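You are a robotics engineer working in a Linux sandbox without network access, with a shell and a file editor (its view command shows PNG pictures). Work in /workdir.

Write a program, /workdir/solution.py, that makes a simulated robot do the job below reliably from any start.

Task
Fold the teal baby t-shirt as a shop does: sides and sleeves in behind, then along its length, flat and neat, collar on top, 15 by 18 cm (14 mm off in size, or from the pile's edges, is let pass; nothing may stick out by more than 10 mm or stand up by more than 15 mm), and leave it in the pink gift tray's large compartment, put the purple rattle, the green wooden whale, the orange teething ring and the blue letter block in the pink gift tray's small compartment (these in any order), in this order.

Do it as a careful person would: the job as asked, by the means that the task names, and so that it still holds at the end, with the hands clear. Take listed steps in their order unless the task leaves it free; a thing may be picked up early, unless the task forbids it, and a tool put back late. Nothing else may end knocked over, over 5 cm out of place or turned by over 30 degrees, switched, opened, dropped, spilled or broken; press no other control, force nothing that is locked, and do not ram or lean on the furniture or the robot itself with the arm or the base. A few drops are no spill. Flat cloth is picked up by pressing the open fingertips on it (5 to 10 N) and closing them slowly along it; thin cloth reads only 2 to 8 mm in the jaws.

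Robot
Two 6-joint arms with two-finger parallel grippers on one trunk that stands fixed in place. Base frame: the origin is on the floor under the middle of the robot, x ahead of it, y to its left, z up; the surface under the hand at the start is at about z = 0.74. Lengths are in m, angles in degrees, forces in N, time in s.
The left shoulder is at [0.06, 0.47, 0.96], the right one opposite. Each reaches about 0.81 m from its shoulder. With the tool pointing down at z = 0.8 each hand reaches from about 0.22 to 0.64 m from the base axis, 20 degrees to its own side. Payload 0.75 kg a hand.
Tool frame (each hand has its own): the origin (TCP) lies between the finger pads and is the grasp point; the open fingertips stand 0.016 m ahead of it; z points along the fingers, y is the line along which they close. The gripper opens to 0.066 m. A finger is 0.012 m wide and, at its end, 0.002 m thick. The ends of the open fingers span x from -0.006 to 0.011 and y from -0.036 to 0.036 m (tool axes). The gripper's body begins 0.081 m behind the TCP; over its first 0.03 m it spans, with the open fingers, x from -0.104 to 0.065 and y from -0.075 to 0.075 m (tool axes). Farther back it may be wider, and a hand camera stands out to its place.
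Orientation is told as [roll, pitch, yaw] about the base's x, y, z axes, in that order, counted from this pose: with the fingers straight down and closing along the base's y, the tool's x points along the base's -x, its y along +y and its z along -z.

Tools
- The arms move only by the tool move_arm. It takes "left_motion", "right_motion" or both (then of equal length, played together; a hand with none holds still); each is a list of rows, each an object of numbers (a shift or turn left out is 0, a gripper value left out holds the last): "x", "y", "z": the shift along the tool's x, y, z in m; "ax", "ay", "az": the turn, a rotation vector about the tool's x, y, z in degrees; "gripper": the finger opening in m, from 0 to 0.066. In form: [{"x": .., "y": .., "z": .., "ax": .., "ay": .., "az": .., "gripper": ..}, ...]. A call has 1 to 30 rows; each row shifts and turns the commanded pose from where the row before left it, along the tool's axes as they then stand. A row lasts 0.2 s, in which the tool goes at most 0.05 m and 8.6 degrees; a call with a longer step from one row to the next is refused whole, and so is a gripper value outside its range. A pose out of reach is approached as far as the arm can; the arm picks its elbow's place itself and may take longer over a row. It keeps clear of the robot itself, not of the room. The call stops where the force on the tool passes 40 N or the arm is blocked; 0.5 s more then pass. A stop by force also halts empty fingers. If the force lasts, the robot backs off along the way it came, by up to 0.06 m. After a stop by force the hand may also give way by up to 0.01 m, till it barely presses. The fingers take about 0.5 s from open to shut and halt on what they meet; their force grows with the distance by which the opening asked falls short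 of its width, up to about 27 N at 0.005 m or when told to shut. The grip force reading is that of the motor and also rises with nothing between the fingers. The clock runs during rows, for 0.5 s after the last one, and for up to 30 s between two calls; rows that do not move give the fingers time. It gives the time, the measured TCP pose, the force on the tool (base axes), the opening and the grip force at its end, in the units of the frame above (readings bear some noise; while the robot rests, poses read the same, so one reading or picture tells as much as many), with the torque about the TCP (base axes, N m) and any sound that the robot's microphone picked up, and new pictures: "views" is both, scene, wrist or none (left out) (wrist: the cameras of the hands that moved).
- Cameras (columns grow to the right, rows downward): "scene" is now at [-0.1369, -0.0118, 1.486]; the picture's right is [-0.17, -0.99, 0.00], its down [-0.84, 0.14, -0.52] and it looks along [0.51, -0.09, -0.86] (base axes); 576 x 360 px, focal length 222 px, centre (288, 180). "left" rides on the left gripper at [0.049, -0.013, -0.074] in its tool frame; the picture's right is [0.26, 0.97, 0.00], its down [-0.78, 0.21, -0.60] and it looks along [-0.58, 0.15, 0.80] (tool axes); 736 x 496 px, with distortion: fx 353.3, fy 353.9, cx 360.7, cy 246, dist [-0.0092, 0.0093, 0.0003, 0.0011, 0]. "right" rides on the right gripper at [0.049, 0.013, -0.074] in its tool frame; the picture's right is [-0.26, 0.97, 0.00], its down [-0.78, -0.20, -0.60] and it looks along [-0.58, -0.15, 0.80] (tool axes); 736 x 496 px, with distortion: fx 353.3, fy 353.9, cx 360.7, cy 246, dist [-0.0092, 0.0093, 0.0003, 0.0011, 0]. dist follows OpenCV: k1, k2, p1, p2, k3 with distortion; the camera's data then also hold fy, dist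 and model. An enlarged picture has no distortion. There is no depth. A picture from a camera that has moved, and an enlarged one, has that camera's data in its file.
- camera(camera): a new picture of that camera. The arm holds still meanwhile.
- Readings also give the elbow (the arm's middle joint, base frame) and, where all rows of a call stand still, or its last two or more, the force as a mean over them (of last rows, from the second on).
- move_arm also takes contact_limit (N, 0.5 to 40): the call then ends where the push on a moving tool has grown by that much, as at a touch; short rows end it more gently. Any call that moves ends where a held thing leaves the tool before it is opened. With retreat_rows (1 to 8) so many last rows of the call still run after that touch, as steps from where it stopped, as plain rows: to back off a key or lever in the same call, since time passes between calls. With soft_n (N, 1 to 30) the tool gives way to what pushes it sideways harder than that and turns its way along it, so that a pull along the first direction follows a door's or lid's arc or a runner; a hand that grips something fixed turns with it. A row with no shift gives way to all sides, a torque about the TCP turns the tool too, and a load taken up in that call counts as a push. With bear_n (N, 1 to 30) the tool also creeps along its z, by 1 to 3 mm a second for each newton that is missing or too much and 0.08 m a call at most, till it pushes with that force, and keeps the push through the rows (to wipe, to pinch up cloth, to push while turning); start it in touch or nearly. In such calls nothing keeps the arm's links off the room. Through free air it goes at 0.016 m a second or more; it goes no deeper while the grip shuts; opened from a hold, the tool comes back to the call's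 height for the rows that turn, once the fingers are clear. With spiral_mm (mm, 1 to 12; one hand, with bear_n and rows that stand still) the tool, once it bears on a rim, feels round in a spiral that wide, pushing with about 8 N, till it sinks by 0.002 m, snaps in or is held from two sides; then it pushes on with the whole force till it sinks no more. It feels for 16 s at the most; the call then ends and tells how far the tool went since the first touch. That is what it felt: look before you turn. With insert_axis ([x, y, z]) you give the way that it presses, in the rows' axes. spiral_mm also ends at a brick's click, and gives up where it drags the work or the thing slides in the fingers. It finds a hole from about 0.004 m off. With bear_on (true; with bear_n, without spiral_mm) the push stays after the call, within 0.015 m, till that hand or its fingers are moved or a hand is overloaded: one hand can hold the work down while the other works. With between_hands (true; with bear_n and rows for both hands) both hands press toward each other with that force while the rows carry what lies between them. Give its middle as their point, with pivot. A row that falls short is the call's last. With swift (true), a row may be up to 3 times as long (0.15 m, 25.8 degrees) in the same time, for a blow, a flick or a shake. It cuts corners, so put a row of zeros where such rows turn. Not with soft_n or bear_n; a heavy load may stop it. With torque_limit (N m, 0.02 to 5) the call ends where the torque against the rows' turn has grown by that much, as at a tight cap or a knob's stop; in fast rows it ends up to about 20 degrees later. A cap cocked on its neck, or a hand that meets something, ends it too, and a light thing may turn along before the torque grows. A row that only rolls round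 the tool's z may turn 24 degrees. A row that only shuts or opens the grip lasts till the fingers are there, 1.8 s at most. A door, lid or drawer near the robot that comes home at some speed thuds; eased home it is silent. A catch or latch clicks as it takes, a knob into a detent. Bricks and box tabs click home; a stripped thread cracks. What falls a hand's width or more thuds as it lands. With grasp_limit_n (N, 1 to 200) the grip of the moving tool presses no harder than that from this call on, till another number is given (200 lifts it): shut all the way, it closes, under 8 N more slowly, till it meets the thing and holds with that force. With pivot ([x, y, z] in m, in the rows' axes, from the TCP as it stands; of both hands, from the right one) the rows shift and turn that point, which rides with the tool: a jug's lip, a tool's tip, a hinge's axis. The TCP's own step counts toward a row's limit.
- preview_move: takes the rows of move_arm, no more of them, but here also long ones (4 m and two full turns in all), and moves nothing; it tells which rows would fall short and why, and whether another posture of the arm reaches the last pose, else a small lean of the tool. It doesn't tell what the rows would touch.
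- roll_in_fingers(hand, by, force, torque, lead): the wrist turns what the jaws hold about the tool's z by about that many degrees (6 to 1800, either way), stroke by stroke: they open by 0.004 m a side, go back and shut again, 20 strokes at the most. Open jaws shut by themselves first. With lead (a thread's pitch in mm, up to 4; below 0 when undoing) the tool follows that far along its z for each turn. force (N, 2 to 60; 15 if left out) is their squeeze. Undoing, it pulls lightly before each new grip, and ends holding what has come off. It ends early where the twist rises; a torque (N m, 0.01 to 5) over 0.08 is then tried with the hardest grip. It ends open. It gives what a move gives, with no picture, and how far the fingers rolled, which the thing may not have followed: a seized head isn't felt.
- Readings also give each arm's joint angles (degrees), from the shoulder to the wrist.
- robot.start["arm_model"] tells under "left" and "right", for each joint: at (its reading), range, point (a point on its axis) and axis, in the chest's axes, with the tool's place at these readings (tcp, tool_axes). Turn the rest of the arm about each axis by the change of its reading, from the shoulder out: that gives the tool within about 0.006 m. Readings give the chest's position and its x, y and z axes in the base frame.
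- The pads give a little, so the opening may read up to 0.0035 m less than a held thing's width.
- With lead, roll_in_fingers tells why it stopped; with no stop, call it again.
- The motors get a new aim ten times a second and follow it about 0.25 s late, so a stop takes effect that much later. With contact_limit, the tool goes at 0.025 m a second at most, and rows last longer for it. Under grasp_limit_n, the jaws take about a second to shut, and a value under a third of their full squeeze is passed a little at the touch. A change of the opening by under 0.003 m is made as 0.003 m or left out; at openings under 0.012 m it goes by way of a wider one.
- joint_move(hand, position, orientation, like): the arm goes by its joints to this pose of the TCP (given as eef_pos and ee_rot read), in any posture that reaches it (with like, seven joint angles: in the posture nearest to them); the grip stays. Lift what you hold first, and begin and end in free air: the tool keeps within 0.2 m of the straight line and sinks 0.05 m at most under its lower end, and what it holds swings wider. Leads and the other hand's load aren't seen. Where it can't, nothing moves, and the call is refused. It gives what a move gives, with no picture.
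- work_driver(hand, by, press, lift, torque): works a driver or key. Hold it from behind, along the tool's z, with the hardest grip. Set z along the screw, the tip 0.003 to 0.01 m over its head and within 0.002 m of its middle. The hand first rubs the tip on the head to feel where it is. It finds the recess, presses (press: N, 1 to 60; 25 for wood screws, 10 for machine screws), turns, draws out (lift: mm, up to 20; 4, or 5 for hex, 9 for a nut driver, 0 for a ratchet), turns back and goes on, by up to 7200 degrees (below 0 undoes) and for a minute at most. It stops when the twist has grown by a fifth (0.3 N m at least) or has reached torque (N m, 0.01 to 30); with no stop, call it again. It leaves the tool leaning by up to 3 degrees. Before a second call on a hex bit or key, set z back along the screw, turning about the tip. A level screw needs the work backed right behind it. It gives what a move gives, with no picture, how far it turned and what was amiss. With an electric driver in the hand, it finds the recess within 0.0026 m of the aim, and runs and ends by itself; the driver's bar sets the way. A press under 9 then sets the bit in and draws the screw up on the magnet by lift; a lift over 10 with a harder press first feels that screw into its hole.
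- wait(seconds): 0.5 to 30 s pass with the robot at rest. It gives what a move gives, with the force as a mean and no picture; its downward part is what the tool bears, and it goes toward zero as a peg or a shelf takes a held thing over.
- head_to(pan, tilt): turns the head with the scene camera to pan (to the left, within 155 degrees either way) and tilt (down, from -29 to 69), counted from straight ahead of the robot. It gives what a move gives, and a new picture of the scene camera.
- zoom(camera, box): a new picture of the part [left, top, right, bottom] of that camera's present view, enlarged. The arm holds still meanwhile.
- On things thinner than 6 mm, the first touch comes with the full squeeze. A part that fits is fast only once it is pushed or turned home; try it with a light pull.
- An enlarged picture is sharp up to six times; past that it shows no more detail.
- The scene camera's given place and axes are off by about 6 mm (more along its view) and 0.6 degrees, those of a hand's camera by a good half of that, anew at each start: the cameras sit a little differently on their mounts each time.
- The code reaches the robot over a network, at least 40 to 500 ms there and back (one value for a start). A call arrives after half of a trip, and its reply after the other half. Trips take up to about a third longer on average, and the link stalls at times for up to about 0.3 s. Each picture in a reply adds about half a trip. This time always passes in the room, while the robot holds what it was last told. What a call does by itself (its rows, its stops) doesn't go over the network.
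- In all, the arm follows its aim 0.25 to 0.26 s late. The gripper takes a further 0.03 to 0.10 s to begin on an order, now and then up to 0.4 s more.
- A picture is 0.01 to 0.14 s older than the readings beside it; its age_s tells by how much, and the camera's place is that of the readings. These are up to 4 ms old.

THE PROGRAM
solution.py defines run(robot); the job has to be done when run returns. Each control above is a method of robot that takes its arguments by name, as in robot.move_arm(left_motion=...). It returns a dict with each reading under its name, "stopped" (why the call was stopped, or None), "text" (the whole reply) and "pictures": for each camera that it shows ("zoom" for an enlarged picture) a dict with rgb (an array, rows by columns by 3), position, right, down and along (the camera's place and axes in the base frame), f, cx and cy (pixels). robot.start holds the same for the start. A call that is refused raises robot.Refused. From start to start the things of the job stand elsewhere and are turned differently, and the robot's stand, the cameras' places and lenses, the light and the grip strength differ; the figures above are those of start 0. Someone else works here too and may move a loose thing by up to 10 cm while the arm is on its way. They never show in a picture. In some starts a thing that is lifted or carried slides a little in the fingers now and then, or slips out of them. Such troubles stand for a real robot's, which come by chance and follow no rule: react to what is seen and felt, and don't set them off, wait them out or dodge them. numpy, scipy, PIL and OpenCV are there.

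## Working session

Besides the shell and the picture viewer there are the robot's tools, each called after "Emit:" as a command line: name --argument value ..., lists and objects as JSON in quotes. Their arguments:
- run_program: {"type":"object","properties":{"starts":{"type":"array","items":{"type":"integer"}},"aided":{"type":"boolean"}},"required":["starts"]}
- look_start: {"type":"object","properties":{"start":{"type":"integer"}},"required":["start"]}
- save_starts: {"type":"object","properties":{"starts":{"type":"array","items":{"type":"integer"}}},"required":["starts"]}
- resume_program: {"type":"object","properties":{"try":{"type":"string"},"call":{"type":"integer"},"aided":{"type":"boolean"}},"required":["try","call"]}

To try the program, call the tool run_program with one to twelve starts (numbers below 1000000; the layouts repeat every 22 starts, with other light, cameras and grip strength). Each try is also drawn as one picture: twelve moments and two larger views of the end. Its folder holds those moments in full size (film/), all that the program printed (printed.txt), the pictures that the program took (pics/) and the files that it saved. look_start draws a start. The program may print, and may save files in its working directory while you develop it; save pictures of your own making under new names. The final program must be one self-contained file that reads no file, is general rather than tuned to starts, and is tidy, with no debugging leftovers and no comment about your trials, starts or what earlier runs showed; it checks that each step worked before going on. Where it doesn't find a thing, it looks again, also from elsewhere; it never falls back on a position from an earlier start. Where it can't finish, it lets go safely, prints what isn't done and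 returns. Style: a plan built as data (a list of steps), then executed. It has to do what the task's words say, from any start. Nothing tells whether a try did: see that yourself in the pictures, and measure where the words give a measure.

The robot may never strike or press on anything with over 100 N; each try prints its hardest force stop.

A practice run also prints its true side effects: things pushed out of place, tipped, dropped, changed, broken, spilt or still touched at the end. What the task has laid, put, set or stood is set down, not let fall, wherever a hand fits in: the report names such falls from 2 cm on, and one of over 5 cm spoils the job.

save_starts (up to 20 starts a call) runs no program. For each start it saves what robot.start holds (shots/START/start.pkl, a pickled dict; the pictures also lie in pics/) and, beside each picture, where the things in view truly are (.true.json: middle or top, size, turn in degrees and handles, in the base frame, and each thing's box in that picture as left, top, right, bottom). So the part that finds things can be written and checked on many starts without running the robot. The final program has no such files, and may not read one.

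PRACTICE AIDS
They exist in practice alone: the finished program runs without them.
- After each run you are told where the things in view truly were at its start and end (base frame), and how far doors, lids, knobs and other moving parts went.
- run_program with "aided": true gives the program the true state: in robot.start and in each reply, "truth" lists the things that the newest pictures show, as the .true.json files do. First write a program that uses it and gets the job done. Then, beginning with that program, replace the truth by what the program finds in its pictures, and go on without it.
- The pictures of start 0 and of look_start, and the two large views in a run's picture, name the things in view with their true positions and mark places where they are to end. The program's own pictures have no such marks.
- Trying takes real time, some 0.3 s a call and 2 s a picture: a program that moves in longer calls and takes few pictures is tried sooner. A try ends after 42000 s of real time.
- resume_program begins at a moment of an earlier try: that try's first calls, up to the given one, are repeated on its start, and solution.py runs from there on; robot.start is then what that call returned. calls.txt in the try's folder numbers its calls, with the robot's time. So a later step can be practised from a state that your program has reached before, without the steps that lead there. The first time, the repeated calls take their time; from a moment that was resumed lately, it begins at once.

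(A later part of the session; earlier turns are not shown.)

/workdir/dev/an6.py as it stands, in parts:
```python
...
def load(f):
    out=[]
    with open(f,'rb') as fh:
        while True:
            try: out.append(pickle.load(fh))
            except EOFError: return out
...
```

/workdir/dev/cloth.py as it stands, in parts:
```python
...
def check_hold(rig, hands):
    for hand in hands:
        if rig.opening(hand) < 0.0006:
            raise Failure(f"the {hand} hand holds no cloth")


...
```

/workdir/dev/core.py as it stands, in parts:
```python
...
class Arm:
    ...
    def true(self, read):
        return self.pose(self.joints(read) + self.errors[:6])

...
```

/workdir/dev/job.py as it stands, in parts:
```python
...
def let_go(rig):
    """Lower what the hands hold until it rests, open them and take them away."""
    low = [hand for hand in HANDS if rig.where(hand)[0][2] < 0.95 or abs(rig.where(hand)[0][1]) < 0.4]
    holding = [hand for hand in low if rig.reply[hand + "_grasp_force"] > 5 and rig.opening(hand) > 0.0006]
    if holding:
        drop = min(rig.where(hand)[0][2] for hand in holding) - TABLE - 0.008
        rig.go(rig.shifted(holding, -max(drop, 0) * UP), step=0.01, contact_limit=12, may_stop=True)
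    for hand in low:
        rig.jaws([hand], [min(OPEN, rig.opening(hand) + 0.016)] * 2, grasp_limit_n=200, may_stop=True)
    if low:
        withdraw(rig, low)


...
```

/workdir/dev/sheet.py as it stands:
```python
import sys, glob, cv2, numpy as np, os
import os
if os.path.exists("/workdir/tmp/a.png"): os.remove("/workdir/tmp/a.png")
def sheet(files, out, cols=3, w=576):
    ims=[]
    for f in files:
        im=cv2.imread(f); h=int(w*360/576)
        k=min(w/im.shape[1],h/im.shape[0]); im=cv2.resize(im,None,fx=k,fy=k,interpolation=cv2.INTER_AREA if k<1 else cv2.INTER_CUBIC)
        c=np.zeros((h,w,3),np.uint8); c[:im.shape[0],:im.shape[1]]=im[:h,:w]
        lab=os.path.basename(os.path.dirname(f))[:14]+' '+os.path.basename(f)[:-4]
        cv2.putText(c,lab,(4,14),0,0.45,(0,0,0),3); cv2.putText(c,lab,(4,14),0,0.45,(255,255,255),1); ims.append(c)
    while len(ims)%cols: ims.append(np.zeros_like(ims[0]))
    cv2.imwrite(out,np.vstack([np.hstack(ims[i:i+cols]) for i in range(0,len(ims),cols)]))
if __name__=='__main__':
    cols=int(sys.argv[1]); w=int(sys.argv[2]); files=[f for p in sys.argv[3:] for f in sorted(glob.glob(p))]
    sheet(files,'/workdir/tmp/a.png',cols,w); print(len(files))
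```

View /workdir/runs/022_start39/film.png

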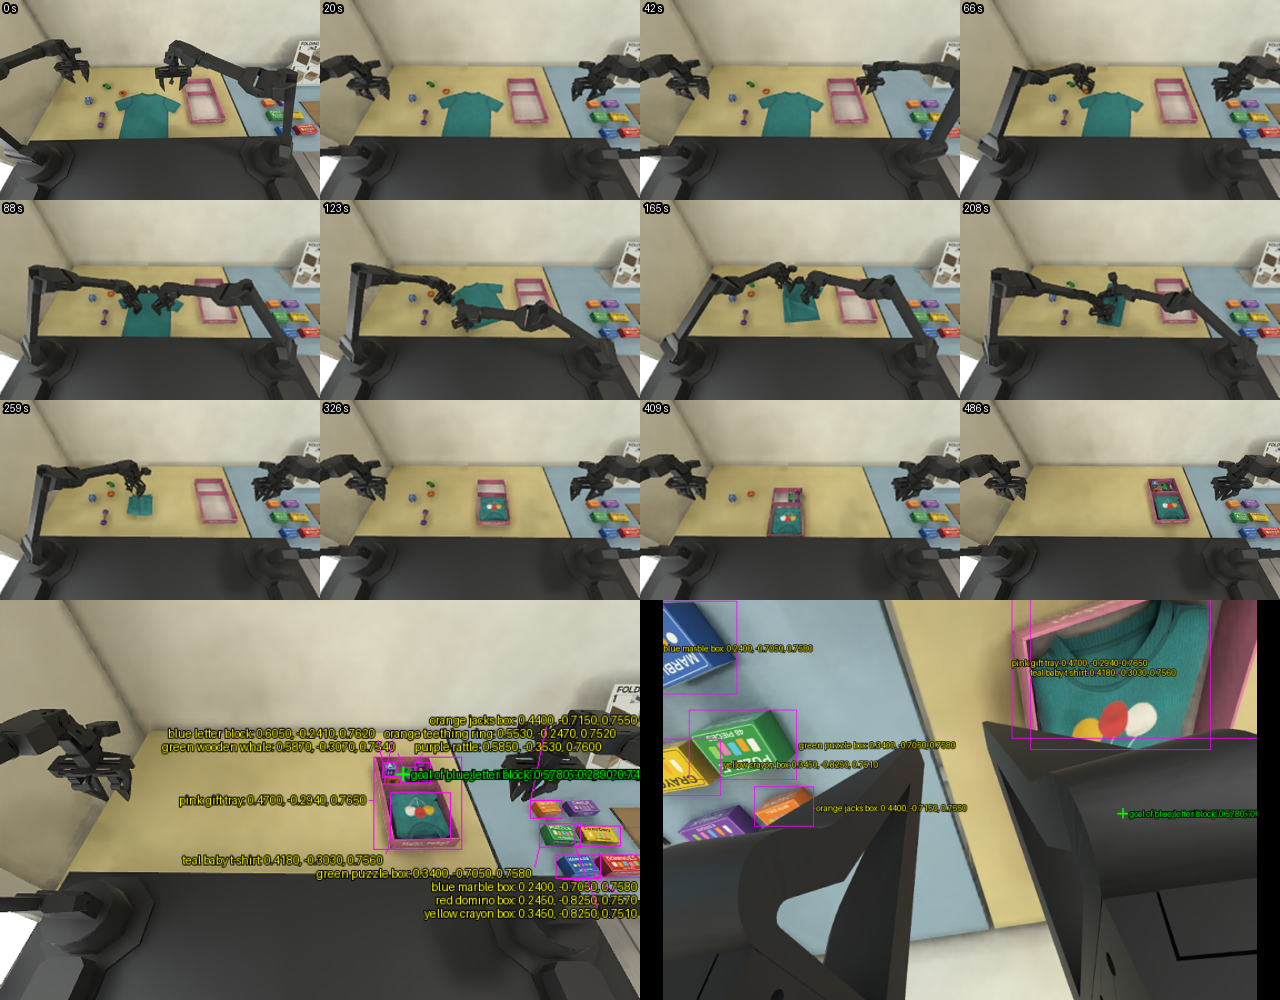

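```bash
cd /workdir && grep '^#' runs/022_start39/log.txt | grep -v "CALL\|^# tray" | cut -c1-200 | tail -75; grep '^#' runs/022_start34/log.txt | cut -c1-200 | tail -22
```

```text
# STEP make room for the folding 0
# purple rattle Frame(0.3390, 0.3261, 4.1) 0.98 {'name': 'purple rattle', 'centre': [0.334, 0.328, 0.756], 'size': [0.096, 0.036, 0.031], 'yaw': 6.0, 'tilt': 0, 'foot_top_z': [0.74, 0.771]}
# green wooden whale Frame(0.6176, 0.3451, -126.8) 0.97 {'name': 'green wooden whale', 'centre': [0.614, 0.355, 0.75], 'size': [0.063, 0.02, 0.032], 'yaw': -125.0, 'tilt': 90, 'foot_top_z': [0.74, 0.7
# orange teething ring Frame(0.5543, 0.2316, 0.6) 1.0 {'name': 'orange teething ring', 'centre': [0.547, 0.234, 0.748], 'size': [0.052, 0.049, 0.016], 'yaw': -157.0, 'tilt': 0, 'foot_top_z': [0.74, 0.
# blue letter block Frame(0.4865, 0.4416, 12.1) 0.94 {'name': 'blue letter block', 'centre': [0.478, 0.441, 0.758], 'size': [0.036, 0.036, 0.036], 'yaw': -83.0, 'tilt': 0, 'foot_top_z': [0.74, 0.776]}
# hover Frame(0.5520, 0.2309, 0.4) 1.0
# grip lean 0 roll 0
# STEP fold the left side and sleeve in 0
# shirt Frame(0.2011, 0.0767, -4.0) 1.0
# shirt Frame(0.3080, -0.0699, 20.7) 1.0
# fold 1 Frame(0.2969, -0.0572, 20.5) 1.0 639 (array([0.0726, 0.0751]), array([0.02, 0.28]))
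# wanted [0.069 0.074] lines [0.07091572 0.08278423] tilts [25, 25]
# fold 1 Frame(0.2968, -0.0575, 20.5) 1.0 617 (array([0.0677, 0.0749]), array([0.02, 0.27]))
# wanted [0.069 0.074] lines [0.07105832 0.08205469] tilts [25, 25]
# fold 1 Frame(0.2969, -0.0578, 20.5) 1.0 625 (array([0.0676, 0.0744]), array([0.02, 0.27]))
# fold 1 Frame(0.2967, -0.0582, 21.1) 1.0 622 (array([0.071 , 0.0741]), array([0.02, 0.27]))
# fold 1 Frame(0.2963, -0.0583, 21.4) 1.0 472 (array([0.0718, 0.0753]), array([0.02, 0.31]))
# truth top 0.768 corners [   3 -133] [ 270 -203] [333  82] [ 1 74] own [   3 -133    2] [ 6 25 18] [261 -26  28] [ 270 -203    2] neck [342   6]
# STEP fold the right side and sleeve in 0
# shirt Frame(0.2963, -0.0579, 21.4) 1.0
# shirt Frame(0.3007, 0.0153, 6.5) 0.79
# shirt Frame(0.2921, 0.0741, -9.9) 0.83
# fold 1 Frame(0.2906, 0.0717, -9.4) 0.74 474 (array([0.08  , 0.0767]), array([0.02, 0.31]))
# fold -1 Frame(0.2926, 0.0585, -9.0) 0.91 417 (array([0.0682, 0.075 ]), array([0.02, 0.22]))
# wanted [0.063      0.07133259] lines [0.06503706 0.07962087] tilts [25, 38]
# fold -1 Frame(0.2926, 0.0583, -8.8) 0.92 409 (array([0.0648, 0.0729]), array([0.02, 0.21]))
# wanted [0.063      0.07133259] lines [0.06336883 0.07844672] tilts [25, 40]
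# fold -1 Frame(0.2927, 0.0581, -8.5) 0.96 395 (array([0.0631, 0.0725]), array([0.02, 0.2 ]))
# fold -1 Frame(0.2925, 0.0578, -8.5) 0.96 385 (array([0.0642, 0.0733]), array([0.02, 0.2 ]))
# fold -1 Frame(0.2922, 0.0595, -8.6) 0.92 776 (array([0.0655, 0.0762]), array([0.02, 0.31]))
# truth top 0.767 corners [323 -79] [328  75] [ 0 75] [ -4 -61] own [ 5 -1 16] [ 6 31 19] [250 -37  12] [263  46  25] neck [333  -4]
# STEP fold the shirt along its length 0
# shirt Frame(0.2909, 0.0598, -8.7) 0.98
# lifted Frame(0.2757, 0.0688, -10.2) 1.0 skews {'left': 0, 'right': 0} tilts [36, 31]
# pack Frame(0.4589, 0.0273, -7.9) len 0.174 wid 0.160
# truth top 0.777 corners [141 -74] [136  82] [-2 76] [ -5 -76] own [153 -14   4] [153  24   2] [ 70 -35  11] [82 53 11] neck [147   5]
# STEP bring the folded shirt near 0
# pack Frame(0.4587, 0.0264, -7.1) len 0.173 wid 0.159
# truth top 0.777 corners [141 -75] [137  81] [-1 77] [ -5 -75] own [153 -16   4] [154  23   2] [ 69 -35  11] [82 53 11] neck [147   4]
# pack Frame(0.3611, 0.1246, 0.0) len 0.173 wid 0.158
# truth top 0.778 corners [ -4 -76] [144 -75] [140  81] [ 0 75] own [156 -17   3] [157  23   2] [ 71 -36  11] [84 53 10] neck [150   3]
# STEP lay the shirt in the large compartment 0
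# pack Frame(0.3610, 0.1245, 0.1) len 0.173 wid 0.159
# truth top 0.778 corners [ -4 -76] [144 -75] [140  81] [ 0 75] own [156 -17   3] [157  23   2] [ 71 -36  11] [84 53 10] neck [150   3]
# truth top 0.776 corners [-83 -80] [ 60 -77] [71 70] [-91  73] own [-76 -28  15] [-74  37  17] [-27 -39  19] [-29  47  14] neck [-94  -5]
# STEP bring the tray to the toys 0
# purple rattle Frame(0.3391, 0.3262, -175.9) 0.98 {'name': 'purple rattle', 'centre': [0.334, 0.328, 0.756], 'size': [0.096, 0.036, 0.031], 'yaw': 6.0, 'tilt': 0, 'foot_top_z': [0.74, 0.771]}
# green wooden whale Frame(0.6176, 0.3451, -126.8) 0.97 {'name': 'green wooden whale', 'centre': [0.614, 0.355, 0.75], 'size': [0.063, 0.02, 0.032], 'yaw': -125.0, 'tilt': 90, 'foot_top_z': [0.74, 0.7
# orange teething ring Frame(0.5308, 0.3325, 11.5) 1.0 {'name': 'orange teething ring', 'centre': [0.523, 0.334, 0.748], 'size': [0.052, 0.049, 0.016], 'yaw': -127.0, 'tilt': 0, 'foot_top_z': [0.74, 0
# blue letter block Frame(0.4864, 0.4417, 12.6) 0.94 {'name': 'blue letter block', 'centre': [0.478, 0.441, 0.758], 'size': [0.036, 0.036, 0.036], 'yaw': -83.0, 'tilt': 0, 'foot_top_z': [0.74, 0.776]}
# STEP put the purple rattle in the small compartment 0
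# {'name': 'purple rattle', 'centre': [0.334, 0.328, 0.756], 'size': [0.096, 0.036, 0.031], 'yaw': 6.0, 'tilt': 0, 'foot_top_z': [0.74, 0.771]}
# purple rattle Frame(0.3390, 0.3262, 4.1) 0.98 {'name': 'purple rattle', 'centre': [0.334, 0.328, 0.756], 'size': [0.096, 0.036, 0.031], 'yaw': 6.0, 'tilt': 0, 'foot_top_z': [0.74, 0.771]}
# hover Frame(0.3387, 0.3255, 5.2) 0.98
# grip lean 0 roll 0
# {'name': 'purple rattle', 'centre': [0.49, 0.014, 0.76], 'size': [0.096, 0.036, 0.031], 'yaw': 0.0, 'tilt': 0, 'foot_top_z': [0.744, 0.775]}
# STEP put the green wooden whale in the small compartment 0
# {'name': 'green wooden whale', 'centre': [0.614, 0.355, 0.75], 'size': [0.063, 0.02, 0.032], 'yaw': -125.0, 'tilt': 90, 'foot_top_z': [0.74, 0.76]}
# green wooden whale Frame(0.6176, 0.3451, -126.8) 0.97 {'name': 'green wooden whale', 'centre': [0.614, 0.355, 0.75], 'size': [0.063, 0.02, 0.032], 'yaw': -125.0, 'tilt': 90, 'foot_top_z': [0.74, 0.7
# hover Frame(0.6131, 0.3479, -129.2) 0.96
# grip lean 0 roll 0
# {'name': 'green wooden whale', 'centre': [0.492, 0.065, 0.754], 'size': [0.063, 0.02, 0.032], 'yaw': -179.0, 'tilt': 90, 'foot_top_z': [0.744, 0.764]}
# STEP put the orange teething ring in the small compartment 0
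# {'name': 'orange teething ring', 'centre': [0.523, 0.334, 0.748], 'size': [0.052, 0.049, 0.016], 'yaw': -127.0, 'tilt': 0, 'foot_top_z': [0.74, 0.756]}
# orange teething ring Frame(0.5307, 0.3324, 12.3) 1.0 {'name': 'orange teething ring', 'centre': [0.523, 0.334, 0.748], 'size': [0.052, 0.049, 0.016], 'yaw': -127.0, 'tilt': 0, 'foot_top_z': [0.74, 0
# hover Frame(0.5284, 0.3314, 3.9) 1.0
# grip lean 0 roll 0
# {'name': 'orange teething ring', 'centre': [0.459, 0.131, 0.752], 'size': [0.052, 0.049, 0.016], 'yaw': -115.0, 'tilt': 0, 'foot_top_z': [0.744, 0.76]}
# STEP put the blue letter block in the small compartment 0
# {'name': 'blue letter block', 'centre': [0.478, 0.441, 0.758], 'size': [0.036, 0.036, 0.036], 'yaw': -83.0, 'tilt': 0, 'foot_top_z': [0.74, 0.776]}
# blue letter block Frame(0.4865, 0.4417, 12.0) 0.94 {'name': 'blue letter block', 'centre': [0.478, 0.441, 0.758], 'size': [0.036, 0.036, 0.036], 'yaw': -83.0, 'tilt': 0, 'foot_top_z': [0.74, 0.776]}
# hover Frame(0.4879, 0.4398, 5.9) 0.74
# grip lean 0 roll 0
# {'name': 'blue letter block', 'centre': [0.511, 0.136, 0.762], 'size': [0.036, 0.036, 0.036], 'yaw': -88.0, 'tilt': 0, 'foot_top_z': [0.744, 0.78]}
# STEP put the tray back 0
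# purple rattle Frame(0.1939, 0.2837, 15.0) 0.25 {'name': 'purple rattle', 'centre': [0.208, 0.323, 0.756], 'size': [0.096, 0.036, 0.031], 'yaw': 126.0, 'tilt': 0, 'foot_top_z': [0.74, 0.771]}
# green wooden whale Frame(0.5533, 0.3632, 68.9) 0.97 {'name': 'green wooden whale', 'centre': [0.553, 0.354, 0.75], 'size': [0.063, 0.02, 0.032], 'yaw': 71.0, 'tilt': 90, 'foot_top_z': [0.74, 0.76]}
# orange teething ring Frame(0.3696, 0.2669, -0.4) 1.0 {'name': 'orange teething ring', 'centre': [0.371, 0.267, 0.748], 'size': [0.052, 0.049, 0.016], 'yaw': 24.0, 'tilt': 0, 'foot_top_z': [0.74, 0.7
# blue letter block Frame(0.3841, 0.4308, 38.7) 0.93 {'name': 'blue letter block', 'centre': [0.387, 0.432, 0.758], 'size': [0.036, 0.036, 0.036], 'yaw': -52.0, 'tilt': 0, 'foot_top_z': [0.74, 0.776]}
# STEP fold the left side and sleeve in 0
# CALL 48
# shirt Frame(0.1982, 0.0378, -4.0) 1.0
# shirt Frame(0.3062, -0.0711, 21.3) 1.0
# FAILED the right hand holds no cloth
# STEP fold the left side and sleeve in 1
# CALL 76
# shirt Frame(0.2989, -0.0632, 22.8) 0.74
# shirt Frame(0.3033, -0.0713, 21.9) 0.73
# FAILED the right hand holds no cloth
# STEP fold the left side and sleeve in 2
# CALL 103
# shirt Frame(0.3033, -0.0713, 21.9) 0.73
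# FAILED the right hand holds no cloth
# STEP fold the left side and sleeve in 3
# CALL 120
# shirt Frame(0.3033, -0.0713, 21.9) 0.73
# FAILED the right hand holds no cloth
```

```bash
cd /workdir && ls runs/022_start39 | grep jpg | tr '\n' ' '; python3 dev/sheet.py 3 600 runs/022_start39/d0*_laid.jpg runs/022_start39/d0*_hang.jpg runs/022_start39/d0*_done.jpg runs/022_start39/d0*_top*.jpg $(ls runs/022_start39/d0*_pack.jpg | head -1); cp tmp/a.png tmp/b.png; python3 dev/sheet.py 4 440 $(ls runs/022_start34/d0*.jpg | sed -n '10,21p'); grep -v '^#' runs/022_start34/log.txt | sed -n '28,52p' | cut -c1-200
```

```text
d001_shirt.jpg d002_tray.jpg d003_tray.jpg d004_tray.jpg d005_rattle.jpg d006_whale.jpg d007_ring.jpg d008_block.jpg d009_hover.jpg d010_held_l.jpg d011_over.jpg d012_down_l.jpg d013_shirt.jpg d014_shirt.jpg d015_press_r.jpg d016_press_l.jpg d017_shut_r.jpg d018_shut_l.jpg d019_fold.jpg d020_fold.jpg d021_end_r.jpg d022_end_l.jpg d023_fold.jpg d024_fold.jpg d025_fold.jpg d026_shirt.jpg d027_shirt.jpg d028_shirt.jpg d029_fold.jpg d030_press_l.jpg d031_press_r.jpg d032_shut_l.jpg d033_shut_r.jpg d034_fold.jpg d035_fold.jpg d036_end_l.jpg d037_end_r.jpg d038_fold.jpg d039_fold.jpg d040_fold.jpg d041_shirt.jpg d042_press_l.jpg d043_press_r.jpg d044_shut_l.jpg d045_shut_r.jpg d046_lifted.jpg d047_laid.jpg d048_pack.jpg d049_pack.jpg d050_pack.jpg d051_pack.jpg d052_tray.jpg d053_tray.jpg d054_press_l.jpg d055_press_r.jpg d056_shut_l.jpg d057_shut_r.jpg d058_hang.jpg d059_done.jpg d060_top_r.jpg d061_top_r.jpg d062_rattle.jpg d063_whale.jpg d064_ring.jpg d065_block.jpg d066_tray.jpg d067_tray.jpg d068_tray.jpg d069_stowed.jpg d070_rattle.jpg d071_hover.jpg d072_held_l.jpg d073_over.jpg d074_down_l.jpg d075_stowed.jpg d076_tray.jpg d077_stowed.jpg d078_whale.jpg d079_hover.jpg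 d080_held_l.jpg d081_over.jpg d082_down_l.jpg d083_stowed.jpg d084_tray.jpg d085_stowed.jpg d086_ring.jpg d087_hover.jpg d088_held_l.jpg d089_over.jpg d090_down_l.jpg d091_stowed.jpg d092_tray.jpg d093_stowed.jpg d094_block.jpg d095_hover.jpg d096_held_l.jpg d097_over.jpg d098_down_l.jpg d099_stowed.jpg d100_tray.jpg d101_tray.jpg 6
12
press     w66 t61.8 | l [377 120 745] e[ 7 -1  9] r[-1 -1  2] F[-2  4 10] o65.9 g0 | r [364 -67 743] e[ 6  3 10] r[ 0 -1  0] F[-1 -4 15] o65.8 g0 
slide     w94 t65.1 | l [435  80 745] e[ 5  0 12] r[ 0 -1  1] F[-8 10 14] o65.8 g0 | r [501 -93 742] e[ 3  3 12] r[ 1 -1 -1] F[ -9 -10  14] o65.9 g0 
slide     w102 t65.9 | l [437  79 745] e[ 5  0 12] r[ 0 -1  2] F[-8 10 15] o65.9 g0 | r [506 -93 742] e[ 3  4 12] r[ 0 -1 -1] F[-12  -9  13] o65.9 g0 
withdraw  w111 t68.0 | l [432  85 833] e[  0   6 -17] r[2 1 0] F[ 2 -1 -4] o65.9 g0 | r [ 501 -103  830] e[ -2  -6 -20] r[-2  2  0] F[ 2  1 -4] o65.9 g0 
withdraw  w112 t69.4 | l [434 220 871] e[ 1  1 -9] r[1 1 0] F[ 8 -6 -2] o65.9 g0 
park      w113 t72.2 | l [303 459 969] e[ 3 -1 -1] r[0 0 0] F[7 0 0] o65.9 g0 | r [ 303 -459  970] e[3 1 0] r[0 0 0] F[6 0 1] o65.9 g0 
lower     w117 t76.8 | r [277  52 773] e[ 2 -6 -5] r[-1  0  0] F[ -6 -14   2] o23.0 g0 | l [454 194 782] e[3 1 4] r[ 0 -1  0] F[0 0 2] o22.7 g0 
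lower     w117 t77.8 | r [278  55 757] e[ 3 -2 -5] r[-1  0  0] F[ -5 -14   2] o23.0 g0 | l [452 194 765] e[1 1 3] r[0 0 0] F[-2  1  3] o22.7 g0 
lower     w119 t78.8 | r [276  57 746] e[ 1 -1 -5] r[-1  0  0] F[ -4 -12   4] o23.0 g0 | l [452 193 754] e[1 0 3] r[0 0 0] F[-2  1  3] o22.7 g0 
press     w127 t80.3 | r [277  59 744] e[3 3 7] r[-1 -1  0] F[ -7 -18  15] o21.7 g0 | l [452 193 745] e[ 3 -2  6] r[ 0 -1  0] F[-3  1  8] o22.5 g0 
press     w133 t81.3 | r [277  59 744] e[ 5  5 10] r[ 0 -1  1] F[ 2  3 18] o21.6 g0 | l [452 193 745] e[ 6 -3  8] r[-1 -1  0] F[0 2 7] o22.5 g0 
pinch     w186 t88.1 | r [276  61 743] e[ 4  7 10] r[ 0 -1  0] F[-1 -3 14] o3.4 g5 | l [451 193 745] e[ 5 -3  8] r[ 0 -1  0] F[ 1 -1  8] o3.5 g6 
pinch     w198 t89.8 | r [277  53 748] e[  1  -8 -14] r[-2  0  0] F[-3 -8 -2] o0.6 g33 | l [449 196 752] e[ -2   3 -11] r[1 0 0] F[ 2 -2 -6] o2.9 g3 
carry_ove w229 t94.4 | r [309 -26 763] e[ 3 -3 -1] r[-1 -1  0] F[2 2 2] o0.4 g33 | l [529  18 758] e[1 4 0] r[1 0 1] F[-8 10  2] o2.9 g4 
let_go    w235 t95.7 | l [529  17 758] e[1 4 0] r[1 0 0] F[-7  9  3] o19.0 g0 
let_go    w241 t96.9 | r [310 -26 763] e[ 3 -3 -1] r[-1  0  0] F[1 1 2] o16.4 g0 
withdraw  w249 t98.5 | l [527  19 829] e[ -1   5 -21] r[2 1 0] F[ 7 -8 -4] o19.0 g0 | r [308 -31 835] e[  1  -8 -15] r[-2  1  0] F[ 0  0 -5] o16.4 g0 
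withdraw  w249 t100.0 | r [ 311 -161  875] e[ 5  2 -5] r[-1  0  0] F[ 6  5 -2] o16.4 g0 
park      w251 t103.2 | l [304 458 971] e[ 4 -2  1] r[ 0 -1  0] F[6 0 1] o19.0 g0 | r [ 297 -459  966] e[-3  1 -4] r[0 1 0] F[ 1  1 -3] o16.4 g0 
lower     w254 t107.2 | l [426  90 783] e[6 4 4] r[1 0 1] F[ 2 -1  3] o65.9 g0 | r [494 -85 781] e[ 4 -5  2] r[ 0  0 -1] F[-6 -5  2] o65.9 g0 
lower     w256 t108.2 | l [426  89 764] e[5 3 3] r[ 0 -1  1] F[1 2 3] o65.9 g0 | r [492 -86 760] e[ 2 -6 -1] r[-1  0  0] F[-9 -8  1] o65.9 g0 
press     w265 t109.8 | l [426  88 747] e[7 1 7] r[ 0 -1  2] F[-1  5  8] o65.9 g0 | r [493 -85 742] e[ 4 -3  3] r[-1  0  0] F[-11 -12   7] o65.9 g0 
press     w276 t111.1 | l [426  88 746] e[10 -3 11] r[-1 -2  2] F[ 4 -3  9] o65.9 g0 | r [494 -85 742] e[ 8  0 14] r[ 0 -1  0] F[ 5  2 16] o65.9 g0 
slide     w287 t112.3 | l [437  81 747] e[ 7  0 12] r[ 0 -1  3] F[-8 11 13] o65.9 g0 | r [500 -91 742] e[ 4  4 13] r[ 1 -1 -2] F[-4 -3 13] o65.9 g0 
slide     w296 t113.2 | l [439  79 746] e[ 7  1 11] r[-1 -1  3] F[-8 11 13] o65.9 g0 | r [503 -93 742] e[ 3  6 13] r[ 1 -1 -1] F[-10  -7  15] o65.9 g0 
```

View /workdir/tmp/b.png

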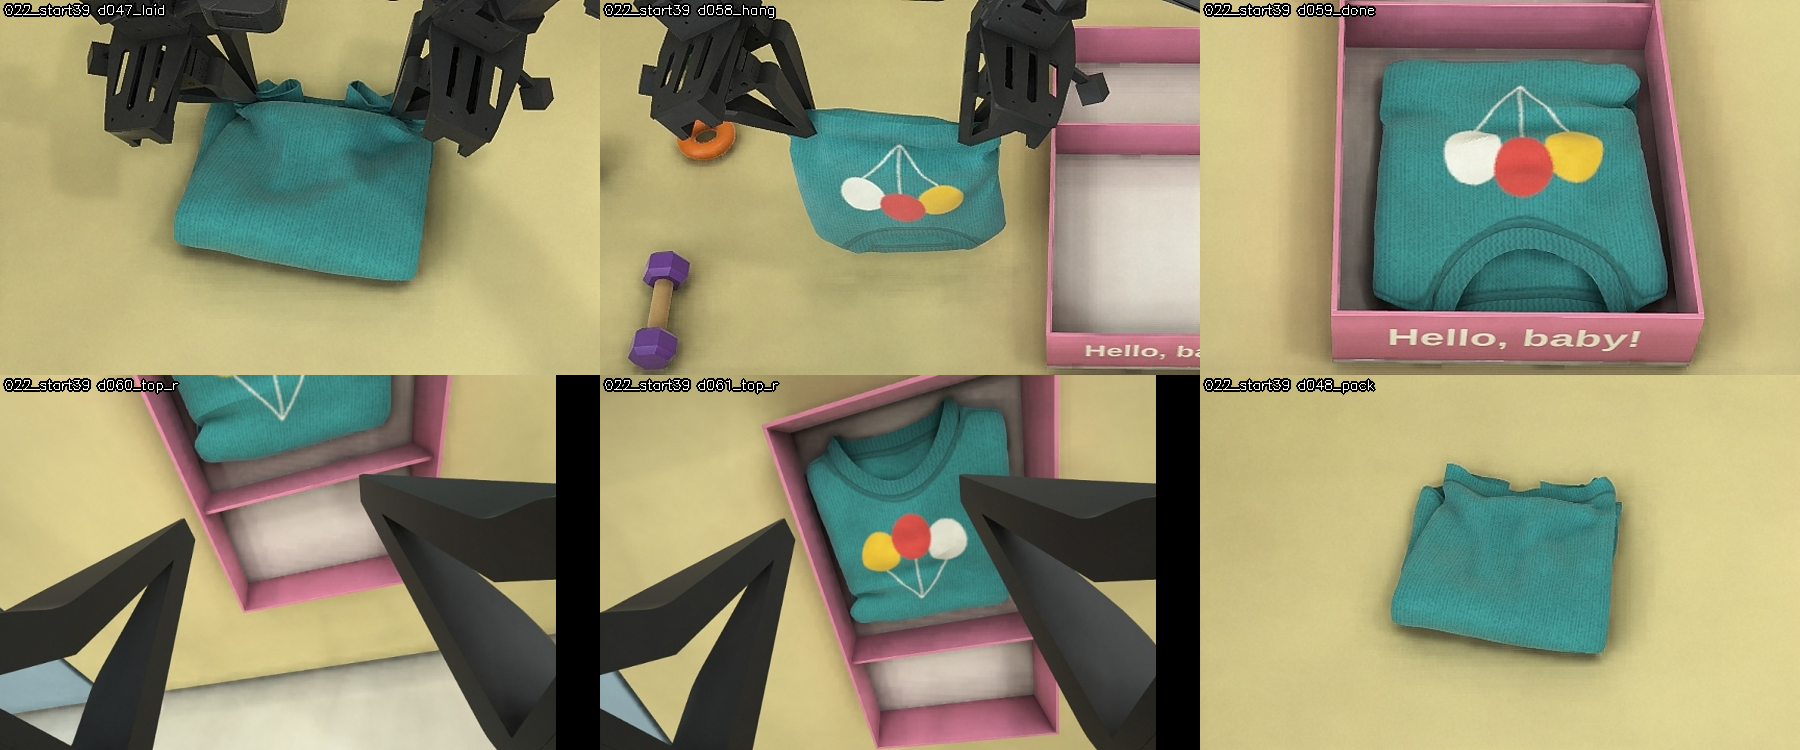

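View /workdir/tmp/a.png

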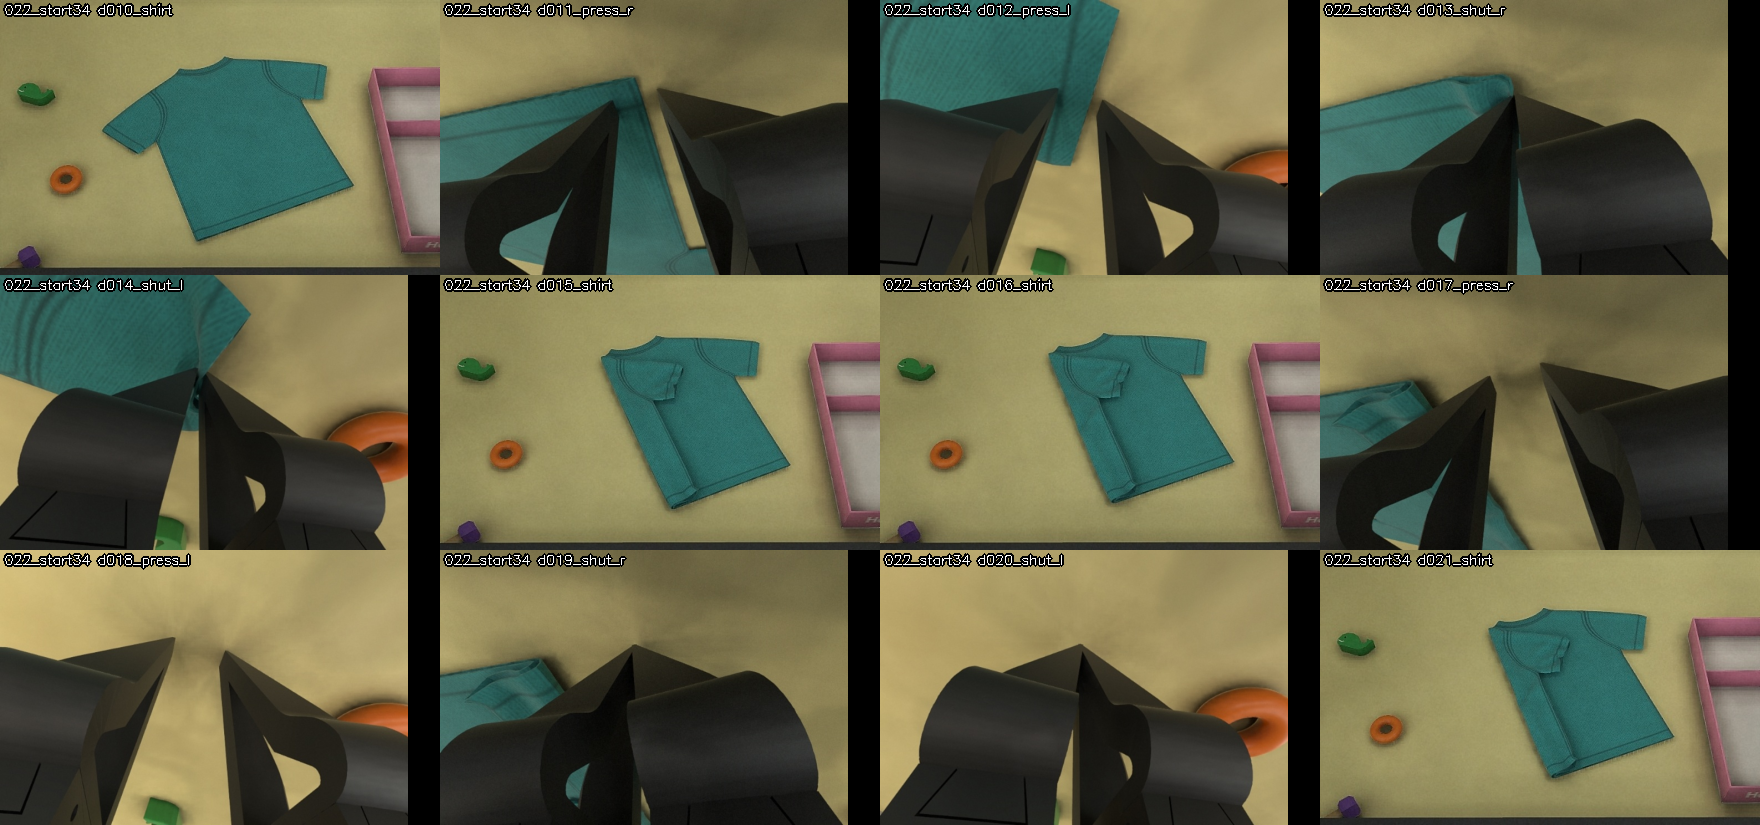

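```bash
cd /workdir && grep -h "^pinch\|^carry_ove" runs/02[12]_start3*/log.txt | grep -o "| [lr] .*" | sed 's/\[[^]]*\]//g' | awk '{printf "%s;", $0} NR%6==0 {print ""}' | sed 's/ e r F//g; s/  */ /g'; echo; python3 - <<'E'
import json,glob
t=json.load(open(glob.glob('/workdir/shots/0/pics/*scene.true.json')[0]))
for x in (t if isinstance(t,list) else t['things']):
    if 'shirt' in x['name'] or 'compart' in x['name']: print(x)
E
grep -h "truth" runs/015_start114/log.txt | cut -c1-300 | tail; ls runs/022_start39/pics | tail -5
```

```text
| r o3.5 g4 | l o2.2 g33 ;| r o1.8 g33 | l o2.2 g33 ;| r o1.7 g33 | l o2.2 g33 ;| l o2.2 g17 | r o2.2 g30 ;| l o2.0 g16 | r o2.2 g30 ;| l o1.7 g16 | r o2.2 g30 ;
| l o14.3 g1 | r o12.2 g2 stopped in row 3 (left hand): the held thing left the tool; the commanded pose is now the measured one;| l o3.2 g29 | r o2.9 g33 ;| l o3.1 g29 | r o2.9 g33 ;| l o2.9 g29 | r o2.8 g33 ;| l o0.0 g25 | r o2.0 g22 ;| l o0.0 g25 | r o2.0 g22 ;
| l o0.0 g26 | r o0.0 g26 ;| l o0.0 g26 | r o0.0 g25 ;| l o0.0 g0 | r o0.0 g26 ;| l o0.0 g0 | r o0.0 g26 ;| l o5.5 g29 | r o0.0 g26 ;| l o5.5 g29 | r o0.0 g26 ;
| r o2.4 g13 | l o2.7 g17 ;| r o2.2 g13 | l o2.4 g17 ;| r o1.9 g12 | l o2.4 g17 ;| l o4.1 g6 | r o2.4 g33 ;| l o1.6 g32 | r o2.2 g34 ;| l o1.6 g33 | r o2.2 g33 ;
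| l o0.0 g24 | r o0.0 g24 ;| l o0.0 g24 | r o0.0 g24 ;| l o0.0 g26 | r o0.0 g26 ;| l o0.0 g26 | r o0.0 g26 ;| l o0.0 g26 | r o0.0 g26 ;| l o0.0 g26 | r o0.0 g26 ;
| l o0.0 g26 | r o1.4 g33 ;| l o0.0 g26 | r o1.4 g33 ;| r o3.4 g5 | l o3.5 g6 ;| r o0.6 g33 | l o2.9 g3 ;| r o0.4 g33 | l o2.9 g4 ;| r o0.0 g23 | l o0.0 g25 ;
| r o0.0 g24 | l o0.0 g26 ;| r o0.0 g24 | l o0.0 g26 ;| r o0.0 g25 | l o0.0 g25 ;| r o0.0 g26 | l o0.0 g25 ;| r o0.0 g26 | l o0.0 g26 ;| r o2.4 g16 | l o2.4 g27 ;
| r o2.4 g16 | l o2.4 g28 ;| r o1.9 g16 | l o2.2 g27 ;| l o3.5 g8 | r o2.4 g33 ;| l o2.4 g4 | r o2.2 g33 ;| l o2.4 g4 | r o2.2 g34 ;| l o3.5 g22 | r o3.0 g32 ;
| l o3.0 g21 | r o3.0 g33 ;| l o3.0 g21 | r o3.0 g33 ;| l o7.3 g24 | r o7.3 g22 ;| l o6.7 g22 | r o7.0 g20 ;
{'name': "pink gift tray's large compartment", 'top': [0.474, -0.369, 0.744], 'size': [0.184, 0.214], 'yaw': -80.0}
{'name': 'teal baby t-shirt', 'centre': [0.445, 0.018, 0.742], 'corners': [[0.269, -0.125, 0.742], [0.542, -0.187, 0.743], [0.522, 0.231, 0.743], [0.256, 0.143, 0.745]], 'top_z': 0.749, 'own_corners': [[0.269, -0.125, 0.742], [0.256, 0.143, 0.745], [0.522, 0.231, 0.743], [0.542, -0.187, 0.743]], 'lies_open': 1.0, 'neck': [0.605, 0.026, 0.742], 'box': [202, 124, 302, 200]}
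{'name': "pink gift tray's small compartment", 'top': [0.639, -0.341, 0.744], 'size': [0.184, 0.114], 'yaw': -80.0}
377_zoom.png
378_zoom.json
378_zoom.png
389_zoom.json
389_zoom.png
```

```bash
cd /workdir && for f in dev/e[5-9].py dev/e1[0-4].py dev/cloth_old.py; do echo "== $f: $(grep -o '^def [a-z_]*' $f | cut -c5- | tr '\n' ' ')"; grep -h '"""\|^ *# ' $f | head -8 | cut -c1-170; done; ls runs | tr '\n' ' '; grep -h '^#' runs/015_start114/log.txt | cut -c1-330 | tail -8
```

```text
== dev/e5.py: start_no fold_side work_frame run 
== dev/e6.py: start_no fold_side work_frame run 
== dev/e7.py: start_no side_pic run 
== dev/e8.py: start_no fold_side work_frame run 
== dev/e9.py: find_strip fold_length run 
== dev/e10.py: find_strip fold_length find_pack lay_in true_tray run 
    """guess: origin in the middle of the near edge."""
== dev/e11.py: find_strip fold_length find_pack true_tray slide_pack drag_tray lay_in run 
    """guess: origin in the middle of the near edge."""
== dev/e12.py: find_strip fold_length find_pack true_tray slide_pack drag_tray stereo lay_in run 
    """guess: origin in the middle of the near edge."""
== dev/e13.py: find_strip fold_length find_pack true_tray slide_pack drag_tray stereo lay_in run 
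    """guess: origin in the middle of the near edge."""
== dev/e14.py: run 
== dev/cloth_old.py: lower press withdraw between slide pinch rolled carry_over folded_outline measure_fold 
# ------------------------------------------------------------ cloth moves
    """Bring the hands down over their poses in stages, trimming away what they miss sideways."""
    """Press the fingertips down: lightly first, then in full from the height at which they have come to rest."""
    """Lift the hands and park them, the one nearer to the robot first."""
    """Press the open hands on the cloth at {hand: (u, v, height)} and slide it from its frame to the goal."""
    """Pinch up an edge with each hand, {hand: (point for the inner finger, outward direction, tool axes)}."""
    """The axes turned so that the finger on the outward side stands lower."""
    """Take pinched cloth along arches, from the start poses to the end poses."""
003_start1 004_start0 005_start0 006_start0 006_start10 006_start3 006_start7 007_start110 007_start132 007_start22 007_start44 007_start66 007_start88 008_start0 009_start110 009_start132 009_start22 009_start44 009_start66 009_start88 010_start110 010_start132 010_start154 010_start176 010_start22 010_start44 010_start66 010_start88 011_start22 011_start44 011_start66 011_start88 012_start114 012_start26 012_start4 012_start48 012_start70 012_start92 013_start114 014_start114 015_start114 016_start114 017_start114 018_start114 019_start114 020_start1 020_start12 020_start15 020_start16 020_start2 020_start21 020_start6 020_start9 021_start34 021_start39 022_start34 022_start39 # pack Frame(0.4472, 0.0185, -7.9) end skew 3.3 len [-0.004  0.179] wid [-0.078  0.079] {'name': 'teal baby t-shirt', 'centre': [0.518, 0.009, 0.752], 'corners': [[0.603, -0.075, 0.758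], [0.616, 0.071, 0.76], [0.459, 0.088, 0.765], [0.441, -0.054, 0.744]], 'top_z': 0.778, 'own_corners': [[0.612, -0.044, 0.745], [0.619, 0.038, 0.
# pack Frame(0.3634, 0.1259, -0.3) end skew 2.2 len [-0.002  0.178] wid [-0.079  0.079] {'name': 'teal baby t-shirt', 'centre': [0.438, 0.125, 0.752], 'corners': [[0.369, 0.052, 0.745], [0.533, 0.052, 0.758], [0.528, 0.198, 0.76], [0.369, 0.195, 0.766]], 'top_z': 0.777, 'own_corners': [[0.538, 0.083, 0.745], [0.534, 0.166, 0.747
# Frame(0.4530, -0.3750, 13.0) Frame(0.4090, -0.0830, -1.0)
# tilts [31, 31]
# {'name': 'teal baby t-shirt', 'centre': [0.419, -0.086, 0.756], 'corners': [[0.482, -0.156, 0.77], [0.491, -0.017, 0.761], [0.334, -0.013, 0.764], [0.346, -0.168, 0.748]], 'top_z': 0.779, 'own_corners': [[0.345, -0.157, 0.758], [0.338, -0.032, 0.752], [0.404, -0.138, 0.759], [0.395, -0.042, 0.753]], 'lies_open': 0.28, 'neck': 
# Frame(0.4490, -0.3700, 14.0)
# {'name': 'teal baby t-shirt', 'centre': [0.462, -0.372, 0.756], 'corners': [[0.412, -0.471, 0.749], [0.542, -0.423, 0.77], [0.515, -0.286, 0.76], [0.36, -0.323, 0.764]], 'top_z': 0.78, 'own_corners': [[0.409, -0.461, 0.759], [0.37, -0.341, 0.752], [0.462, -0.426, 0.758], [0.428, -0.335, 0.753]], 'lies_open': 0.28, 'neck': [0.3
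```

```bash
cd /workdir && sed -n '/^def stereo/,/^def lay_in/p' dev/e13.py; cat dev/an8.py | head -60; cat dev/load.py; grep -n "CALL\|STEP" runs/022_start39/log.txt | paste - - | cut -c1-120; grep -v '^#' runs/022_start39/log.txt | awk '/^pinch/{n++} n>=6' | head -30 | cut -c1-170
```

```text
def stereo(rig, at, tag):
    h = 'right'; arm = rig.arms[h]
    for du, dv in ((0.02, 0), (0.06, 0.03), (0.02, -0.05), (-0.02, 0.02)):
        rig.go({h: arm.leaned(at.at(0.06 + du, dv, 0.13), orient(15, 25))}, step=0.04, rest=1, opening=OPEN); rig.snap_hand(tag, h)
    rig.go({h: park_pose(h)}, step=0.04)

def lay_in(rig, pack, tray, P):
import pickle, json, glob
exec(open('/workdir/dev/core.py').read())
for k in range(22):
    st = pickle.load(open('/workdir/shots/%d/start.pkl'%k,'rb')); v = View(st['pictures']['scene']); m = table_mask(v)
    tr = json.load(open(glob.glob('/workdir/shots/%d/pics/*scene*.true.json'%k)[0]))
    tr = tr if isinstance(tr, list) else tr.get('things', tr)
    sh = [t for t in tr if 'shirt' in t['name']][0]; hem = np.array(sh['own_corners'][:2])
    out=[]
    for y in (-0.3,-0.19,0.2,0.3,0.4):
        xs = np.arange(0.12,0.5,0.002); px = np.round(v.pixels(np.c_[xs, np.full_like(xs,y), np.full_like(xs,TABLE)])).astype(int)
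        ok = m[np.clip(px[:,1],0,359), np.clip(px[:,0],0,575)]>0
        ok = np.convolve(ok, np.ones(4),'valid')==4
        out.append(round(xs[ok.argmax()],3) if ok.any() else None)
    xs = np.arange(0.6,1.3,0.004); px = np.round(v.pixels(np.c_[xs, 0*xs+0.1, np.full_like(xs,TABLE)])).astype(int); ok = m[np.clip(px[:,1],0,359), np.clip(px[:,0],0,575)]>0
    print(k, 'hem', hem[:,0], 'edge', out, 'chest', st['chest position'])
import pickle, cv2, numpy as np, glob
def views(run, G):
    out=[]
    with open(run+'/views.pkl','rb') as f:
        while True:
            try: n,tag,d=pickle.load(f)
            except EOFError: break
            v=G['View'].__new__(G['View']); v.__dict__.update(d); v.rgb=cv2.imread('%s/d%03d_%s.jpg'%(run,n,tag))[...,::-1].copy(); v.tag=tag; v.n=n
            out.append(v)
    return out
1:# STEP survey the flat shirt 0	2:# CALL 0
19:# STEP make room for the folding 0	20:# CALL 27
54:# STEP fold the left side and sleeve in 0	55:# CALL 66
89:# STEP fold the right side and sleeve in 0	90:# CALL 102
135:# STEP fold the shirt along its length 0	136:# CALL 149
154:# STEP bring the folded shirt near 0	155:# CALL 170
168:# STEP lay the shirt in the large compartment 0	169:# CALL 180
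200:# STEP bring the tray to the toys 0	201:# CALL 216
218:# STEP put the purple rattle in the small compartment 0	219:# CALL 236
242:# STEP put the green wooden whale in the small compartment 0	243:# CALL 261
266:# STEP put the orange teething ring in the small compartment 0	267:# CALL 286
289:# STEP put the blue letter block in the small compartment 0	290:# CALL 310
313:# STEP put the tray back 0	314:# CALL 335
pinch     w740 t229.2 | l [307 113 759] e[-1  3 -7] r[1 0 0] F[ 3 -4 -6] o3.0 g21 | r [294  21 757] e[  0  -1 -10] r[-1  0  0] F[ 2  6 -6] o3.0 g33 
fold_leng w755 t231.1 | l [319 114 770] e[ -4   5 -10] r[1 0 0] F[-1 -2 -6] o3.0 g21 | r [307  16 768] e[ -3  -3 -12] r[-1  0  0] F[ 0  1 -5] o3.0 g33 
carry_ove w796 t236.4 | l [603  54 762] e[-2  1 -2] r[1 0 0] F[-12   8   4] o3.0 g21 | r [587 -34 765] e[-2  3  1] r[0 1 0] F[-4 -3  3] o3.0 g33 
settle    w806 t237.4 | r [589 -35 766] e[0 2 2] r[0 0 0] F[1 2 1] o3.0 g33 
fold_leng w823 t239.3 | l [606  55 763] e[ 1  2 -1] r[1 0 0] F[-11   6   3] o30.0 g0 | r [591 -38 764] e[ 2 -1  0] r[0 0 0] F[-6 -4  3] o30.0 g0 
fold_leng w836 t240.8 | l [603  69 815] e[ -2   1 -19] r[1 1 0] F[16 -9 -4] o30.0 g0 | r [589 -54 816] e[  0  -2 -18] r[-1  1  0] F[14 10 -5] o30.0 g0 
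park      w839 t244.5 | l [303 459 969] e[ 3 -1 -1] r[0 0 0] F[6 0 1] o30.0 g0 | r [ 304 -458  968] e[ 4  2 -2] r[1 0 0] F[5 0 1] o30.0 g0 
lower     w843 t249.1 | l [540  33 784] e[ 1  5 -3] r[1 0 0] F[-11  10   2] o65.9 g0 
lower     w847 t250.2 | l [541  30 766] e[ 1  1 -3] r[1 0 0] F[-12  10   3] o65.9 g0 
press     w865 t252.1 | l [543  28 754] e[ 6 -4  9] r[ 0 -1  0] F[2 0 8] o65.9 g0 
press     w880 t253.4 | l [543  29 754] e[ 9 -6 14] r[-1 -2  0] F[-7  6  9] o65.9 g0 
slide     w914 t256.4 | l [449 124 750] e[ 5 -8  4] r[ 0 -1  0] F[ 8 -8  6] o65.9 g0 
slide     w925 t257.3 | l [448 127 750] e[  2 -11   4] r[ 0 -1  0] F[ 7 -8  8] o65.9 g0 
withdraw  w938 t259.3 | l [443 142 835] e[ -3   4 -15] r[1 1 0] F[-1  0 -5] o65.9 g0 
park      w940 t262.0 | l [303 461 969] e[ 3  1 -1] r[0 0 0] F[ 7 -1  1] o65.9 g0 
lower     w942 t264.9 | r [ 458 -440  826] e[0 3 1] r[1 0 0] F[-2 -1  3] o30.0 g0 
lower     w943 t266.2 | r [ 460 -441  804] e[2 2 2] r[1 0 0] F[0 0 3] o30.0 g0 
drag_tray w944 t267.7 | r [ 461 -441  772] e[3 2 2] r[1 0 0] F[1 0 2] o30.0 g0 
drag_tray w946 t270.3 | r [ 461 -441  771] e[2 3 1] r[1 0 0] F[1 0 3] o2.7 g17 
drag_tray w951 t274.6 | r [ 450 -172  771] e[ 0 -3  1] r[0 0 0] F[-8 -6  2] o2.7 g17 
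drag_tray w952 t275.9 | r [ 450 -172  771] e[ 0 -2  1] r[0 0 0] F[-7 -6  1] o23.5 g0 
withdraw  w954 t277.3 | r [ 447 -173  837] e[ -3  -3 -13] r[-1  1  0] F[ 2  0 -5] o23.5 g0 
park      w955 t279.8 | r [ 302 -457  967] e[ 2  3 -3] r[1 0 0] F[5 0 1] o23.5 g0 
lower     w959 t284.4 | l [373 174 787] e[2 2 3] r[ 0 -1  0] F[-1  0  4] o40.0 g0 | r [373  74 786] e[ 2 -2  2] r[-1  0  0] F[-5 -6  2] o39.7 g0 
lower     w963 t285.5 | l [373 173 771] e[2 1 3] r[ 0 -1  0] F[1 1 3] o40.0 g0 | r [372  76 769] e[ 1 -1  1] r[-1  0  0] F[-5 -8  3] o39.7 g0 
lower     w972 t286.6 | l [373 172 761] e[ 2 -1  4] r[ 0 -1  0] F[1 0 3] o40.0 g0 | r [372  77 758] e[1 0 1] r[-1  0  0] F[-4 -6  3] o39.7 g0 
press     w990 t288.3 | l [372 172 751] e[ 3 -3  6] r[-1 -1  0] F[-2  2  9] o40.2 g1 | r [373  79 751] e[ 4  6 10] r[ 1 -1  0] F[-1 -1  6] o39.7 g1 
press     w1004 t289.5 | l [371 172 751] e[ 5 -6  9] r[-1 -1  1] F[ 2 -3  8] o39.7 g0 | r [373  79 751] e[ 8 13 19] r[ 2 -2  0] F[ 5  8 10] o39.7 g0 
pinch     w1056 t293.4 | l [373 174 752] e[ 7 -4 11] r[-1 -2  0] F[ 1 -1 11] o7.3 g24 | r [376  77 753] e[12 11 21] r[ 2 -2  0] F[ 2  1 11] o7.3 g22 
pinch     w1091 t295.1 | l [370 176 762] e[-3  1 -8] r[1 0 0] F[ 2 -4 -6] o6.7 g22 | r [372  75 757] e[ -4  -1 -14] r[-1  1  1] F[ 2  4 -3] o7.0 g20 
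```

```bash
cd /workdir && sed -i 's/if rig.opening(hand) < 0.0006:/if rig.opening(hand) < 0.0002:/' dev/cloth.py && sed -i 's/rig.opening(hand) > 0.0006\]/rig.opening(hand) > 0.0002]/' dev/job.py && python3 dev/sheet.py 4 480 runs/022_start39/d04[2-5]*.jpg runs/022_start39/d05[4-7]*.jpg
```

```text
8
```

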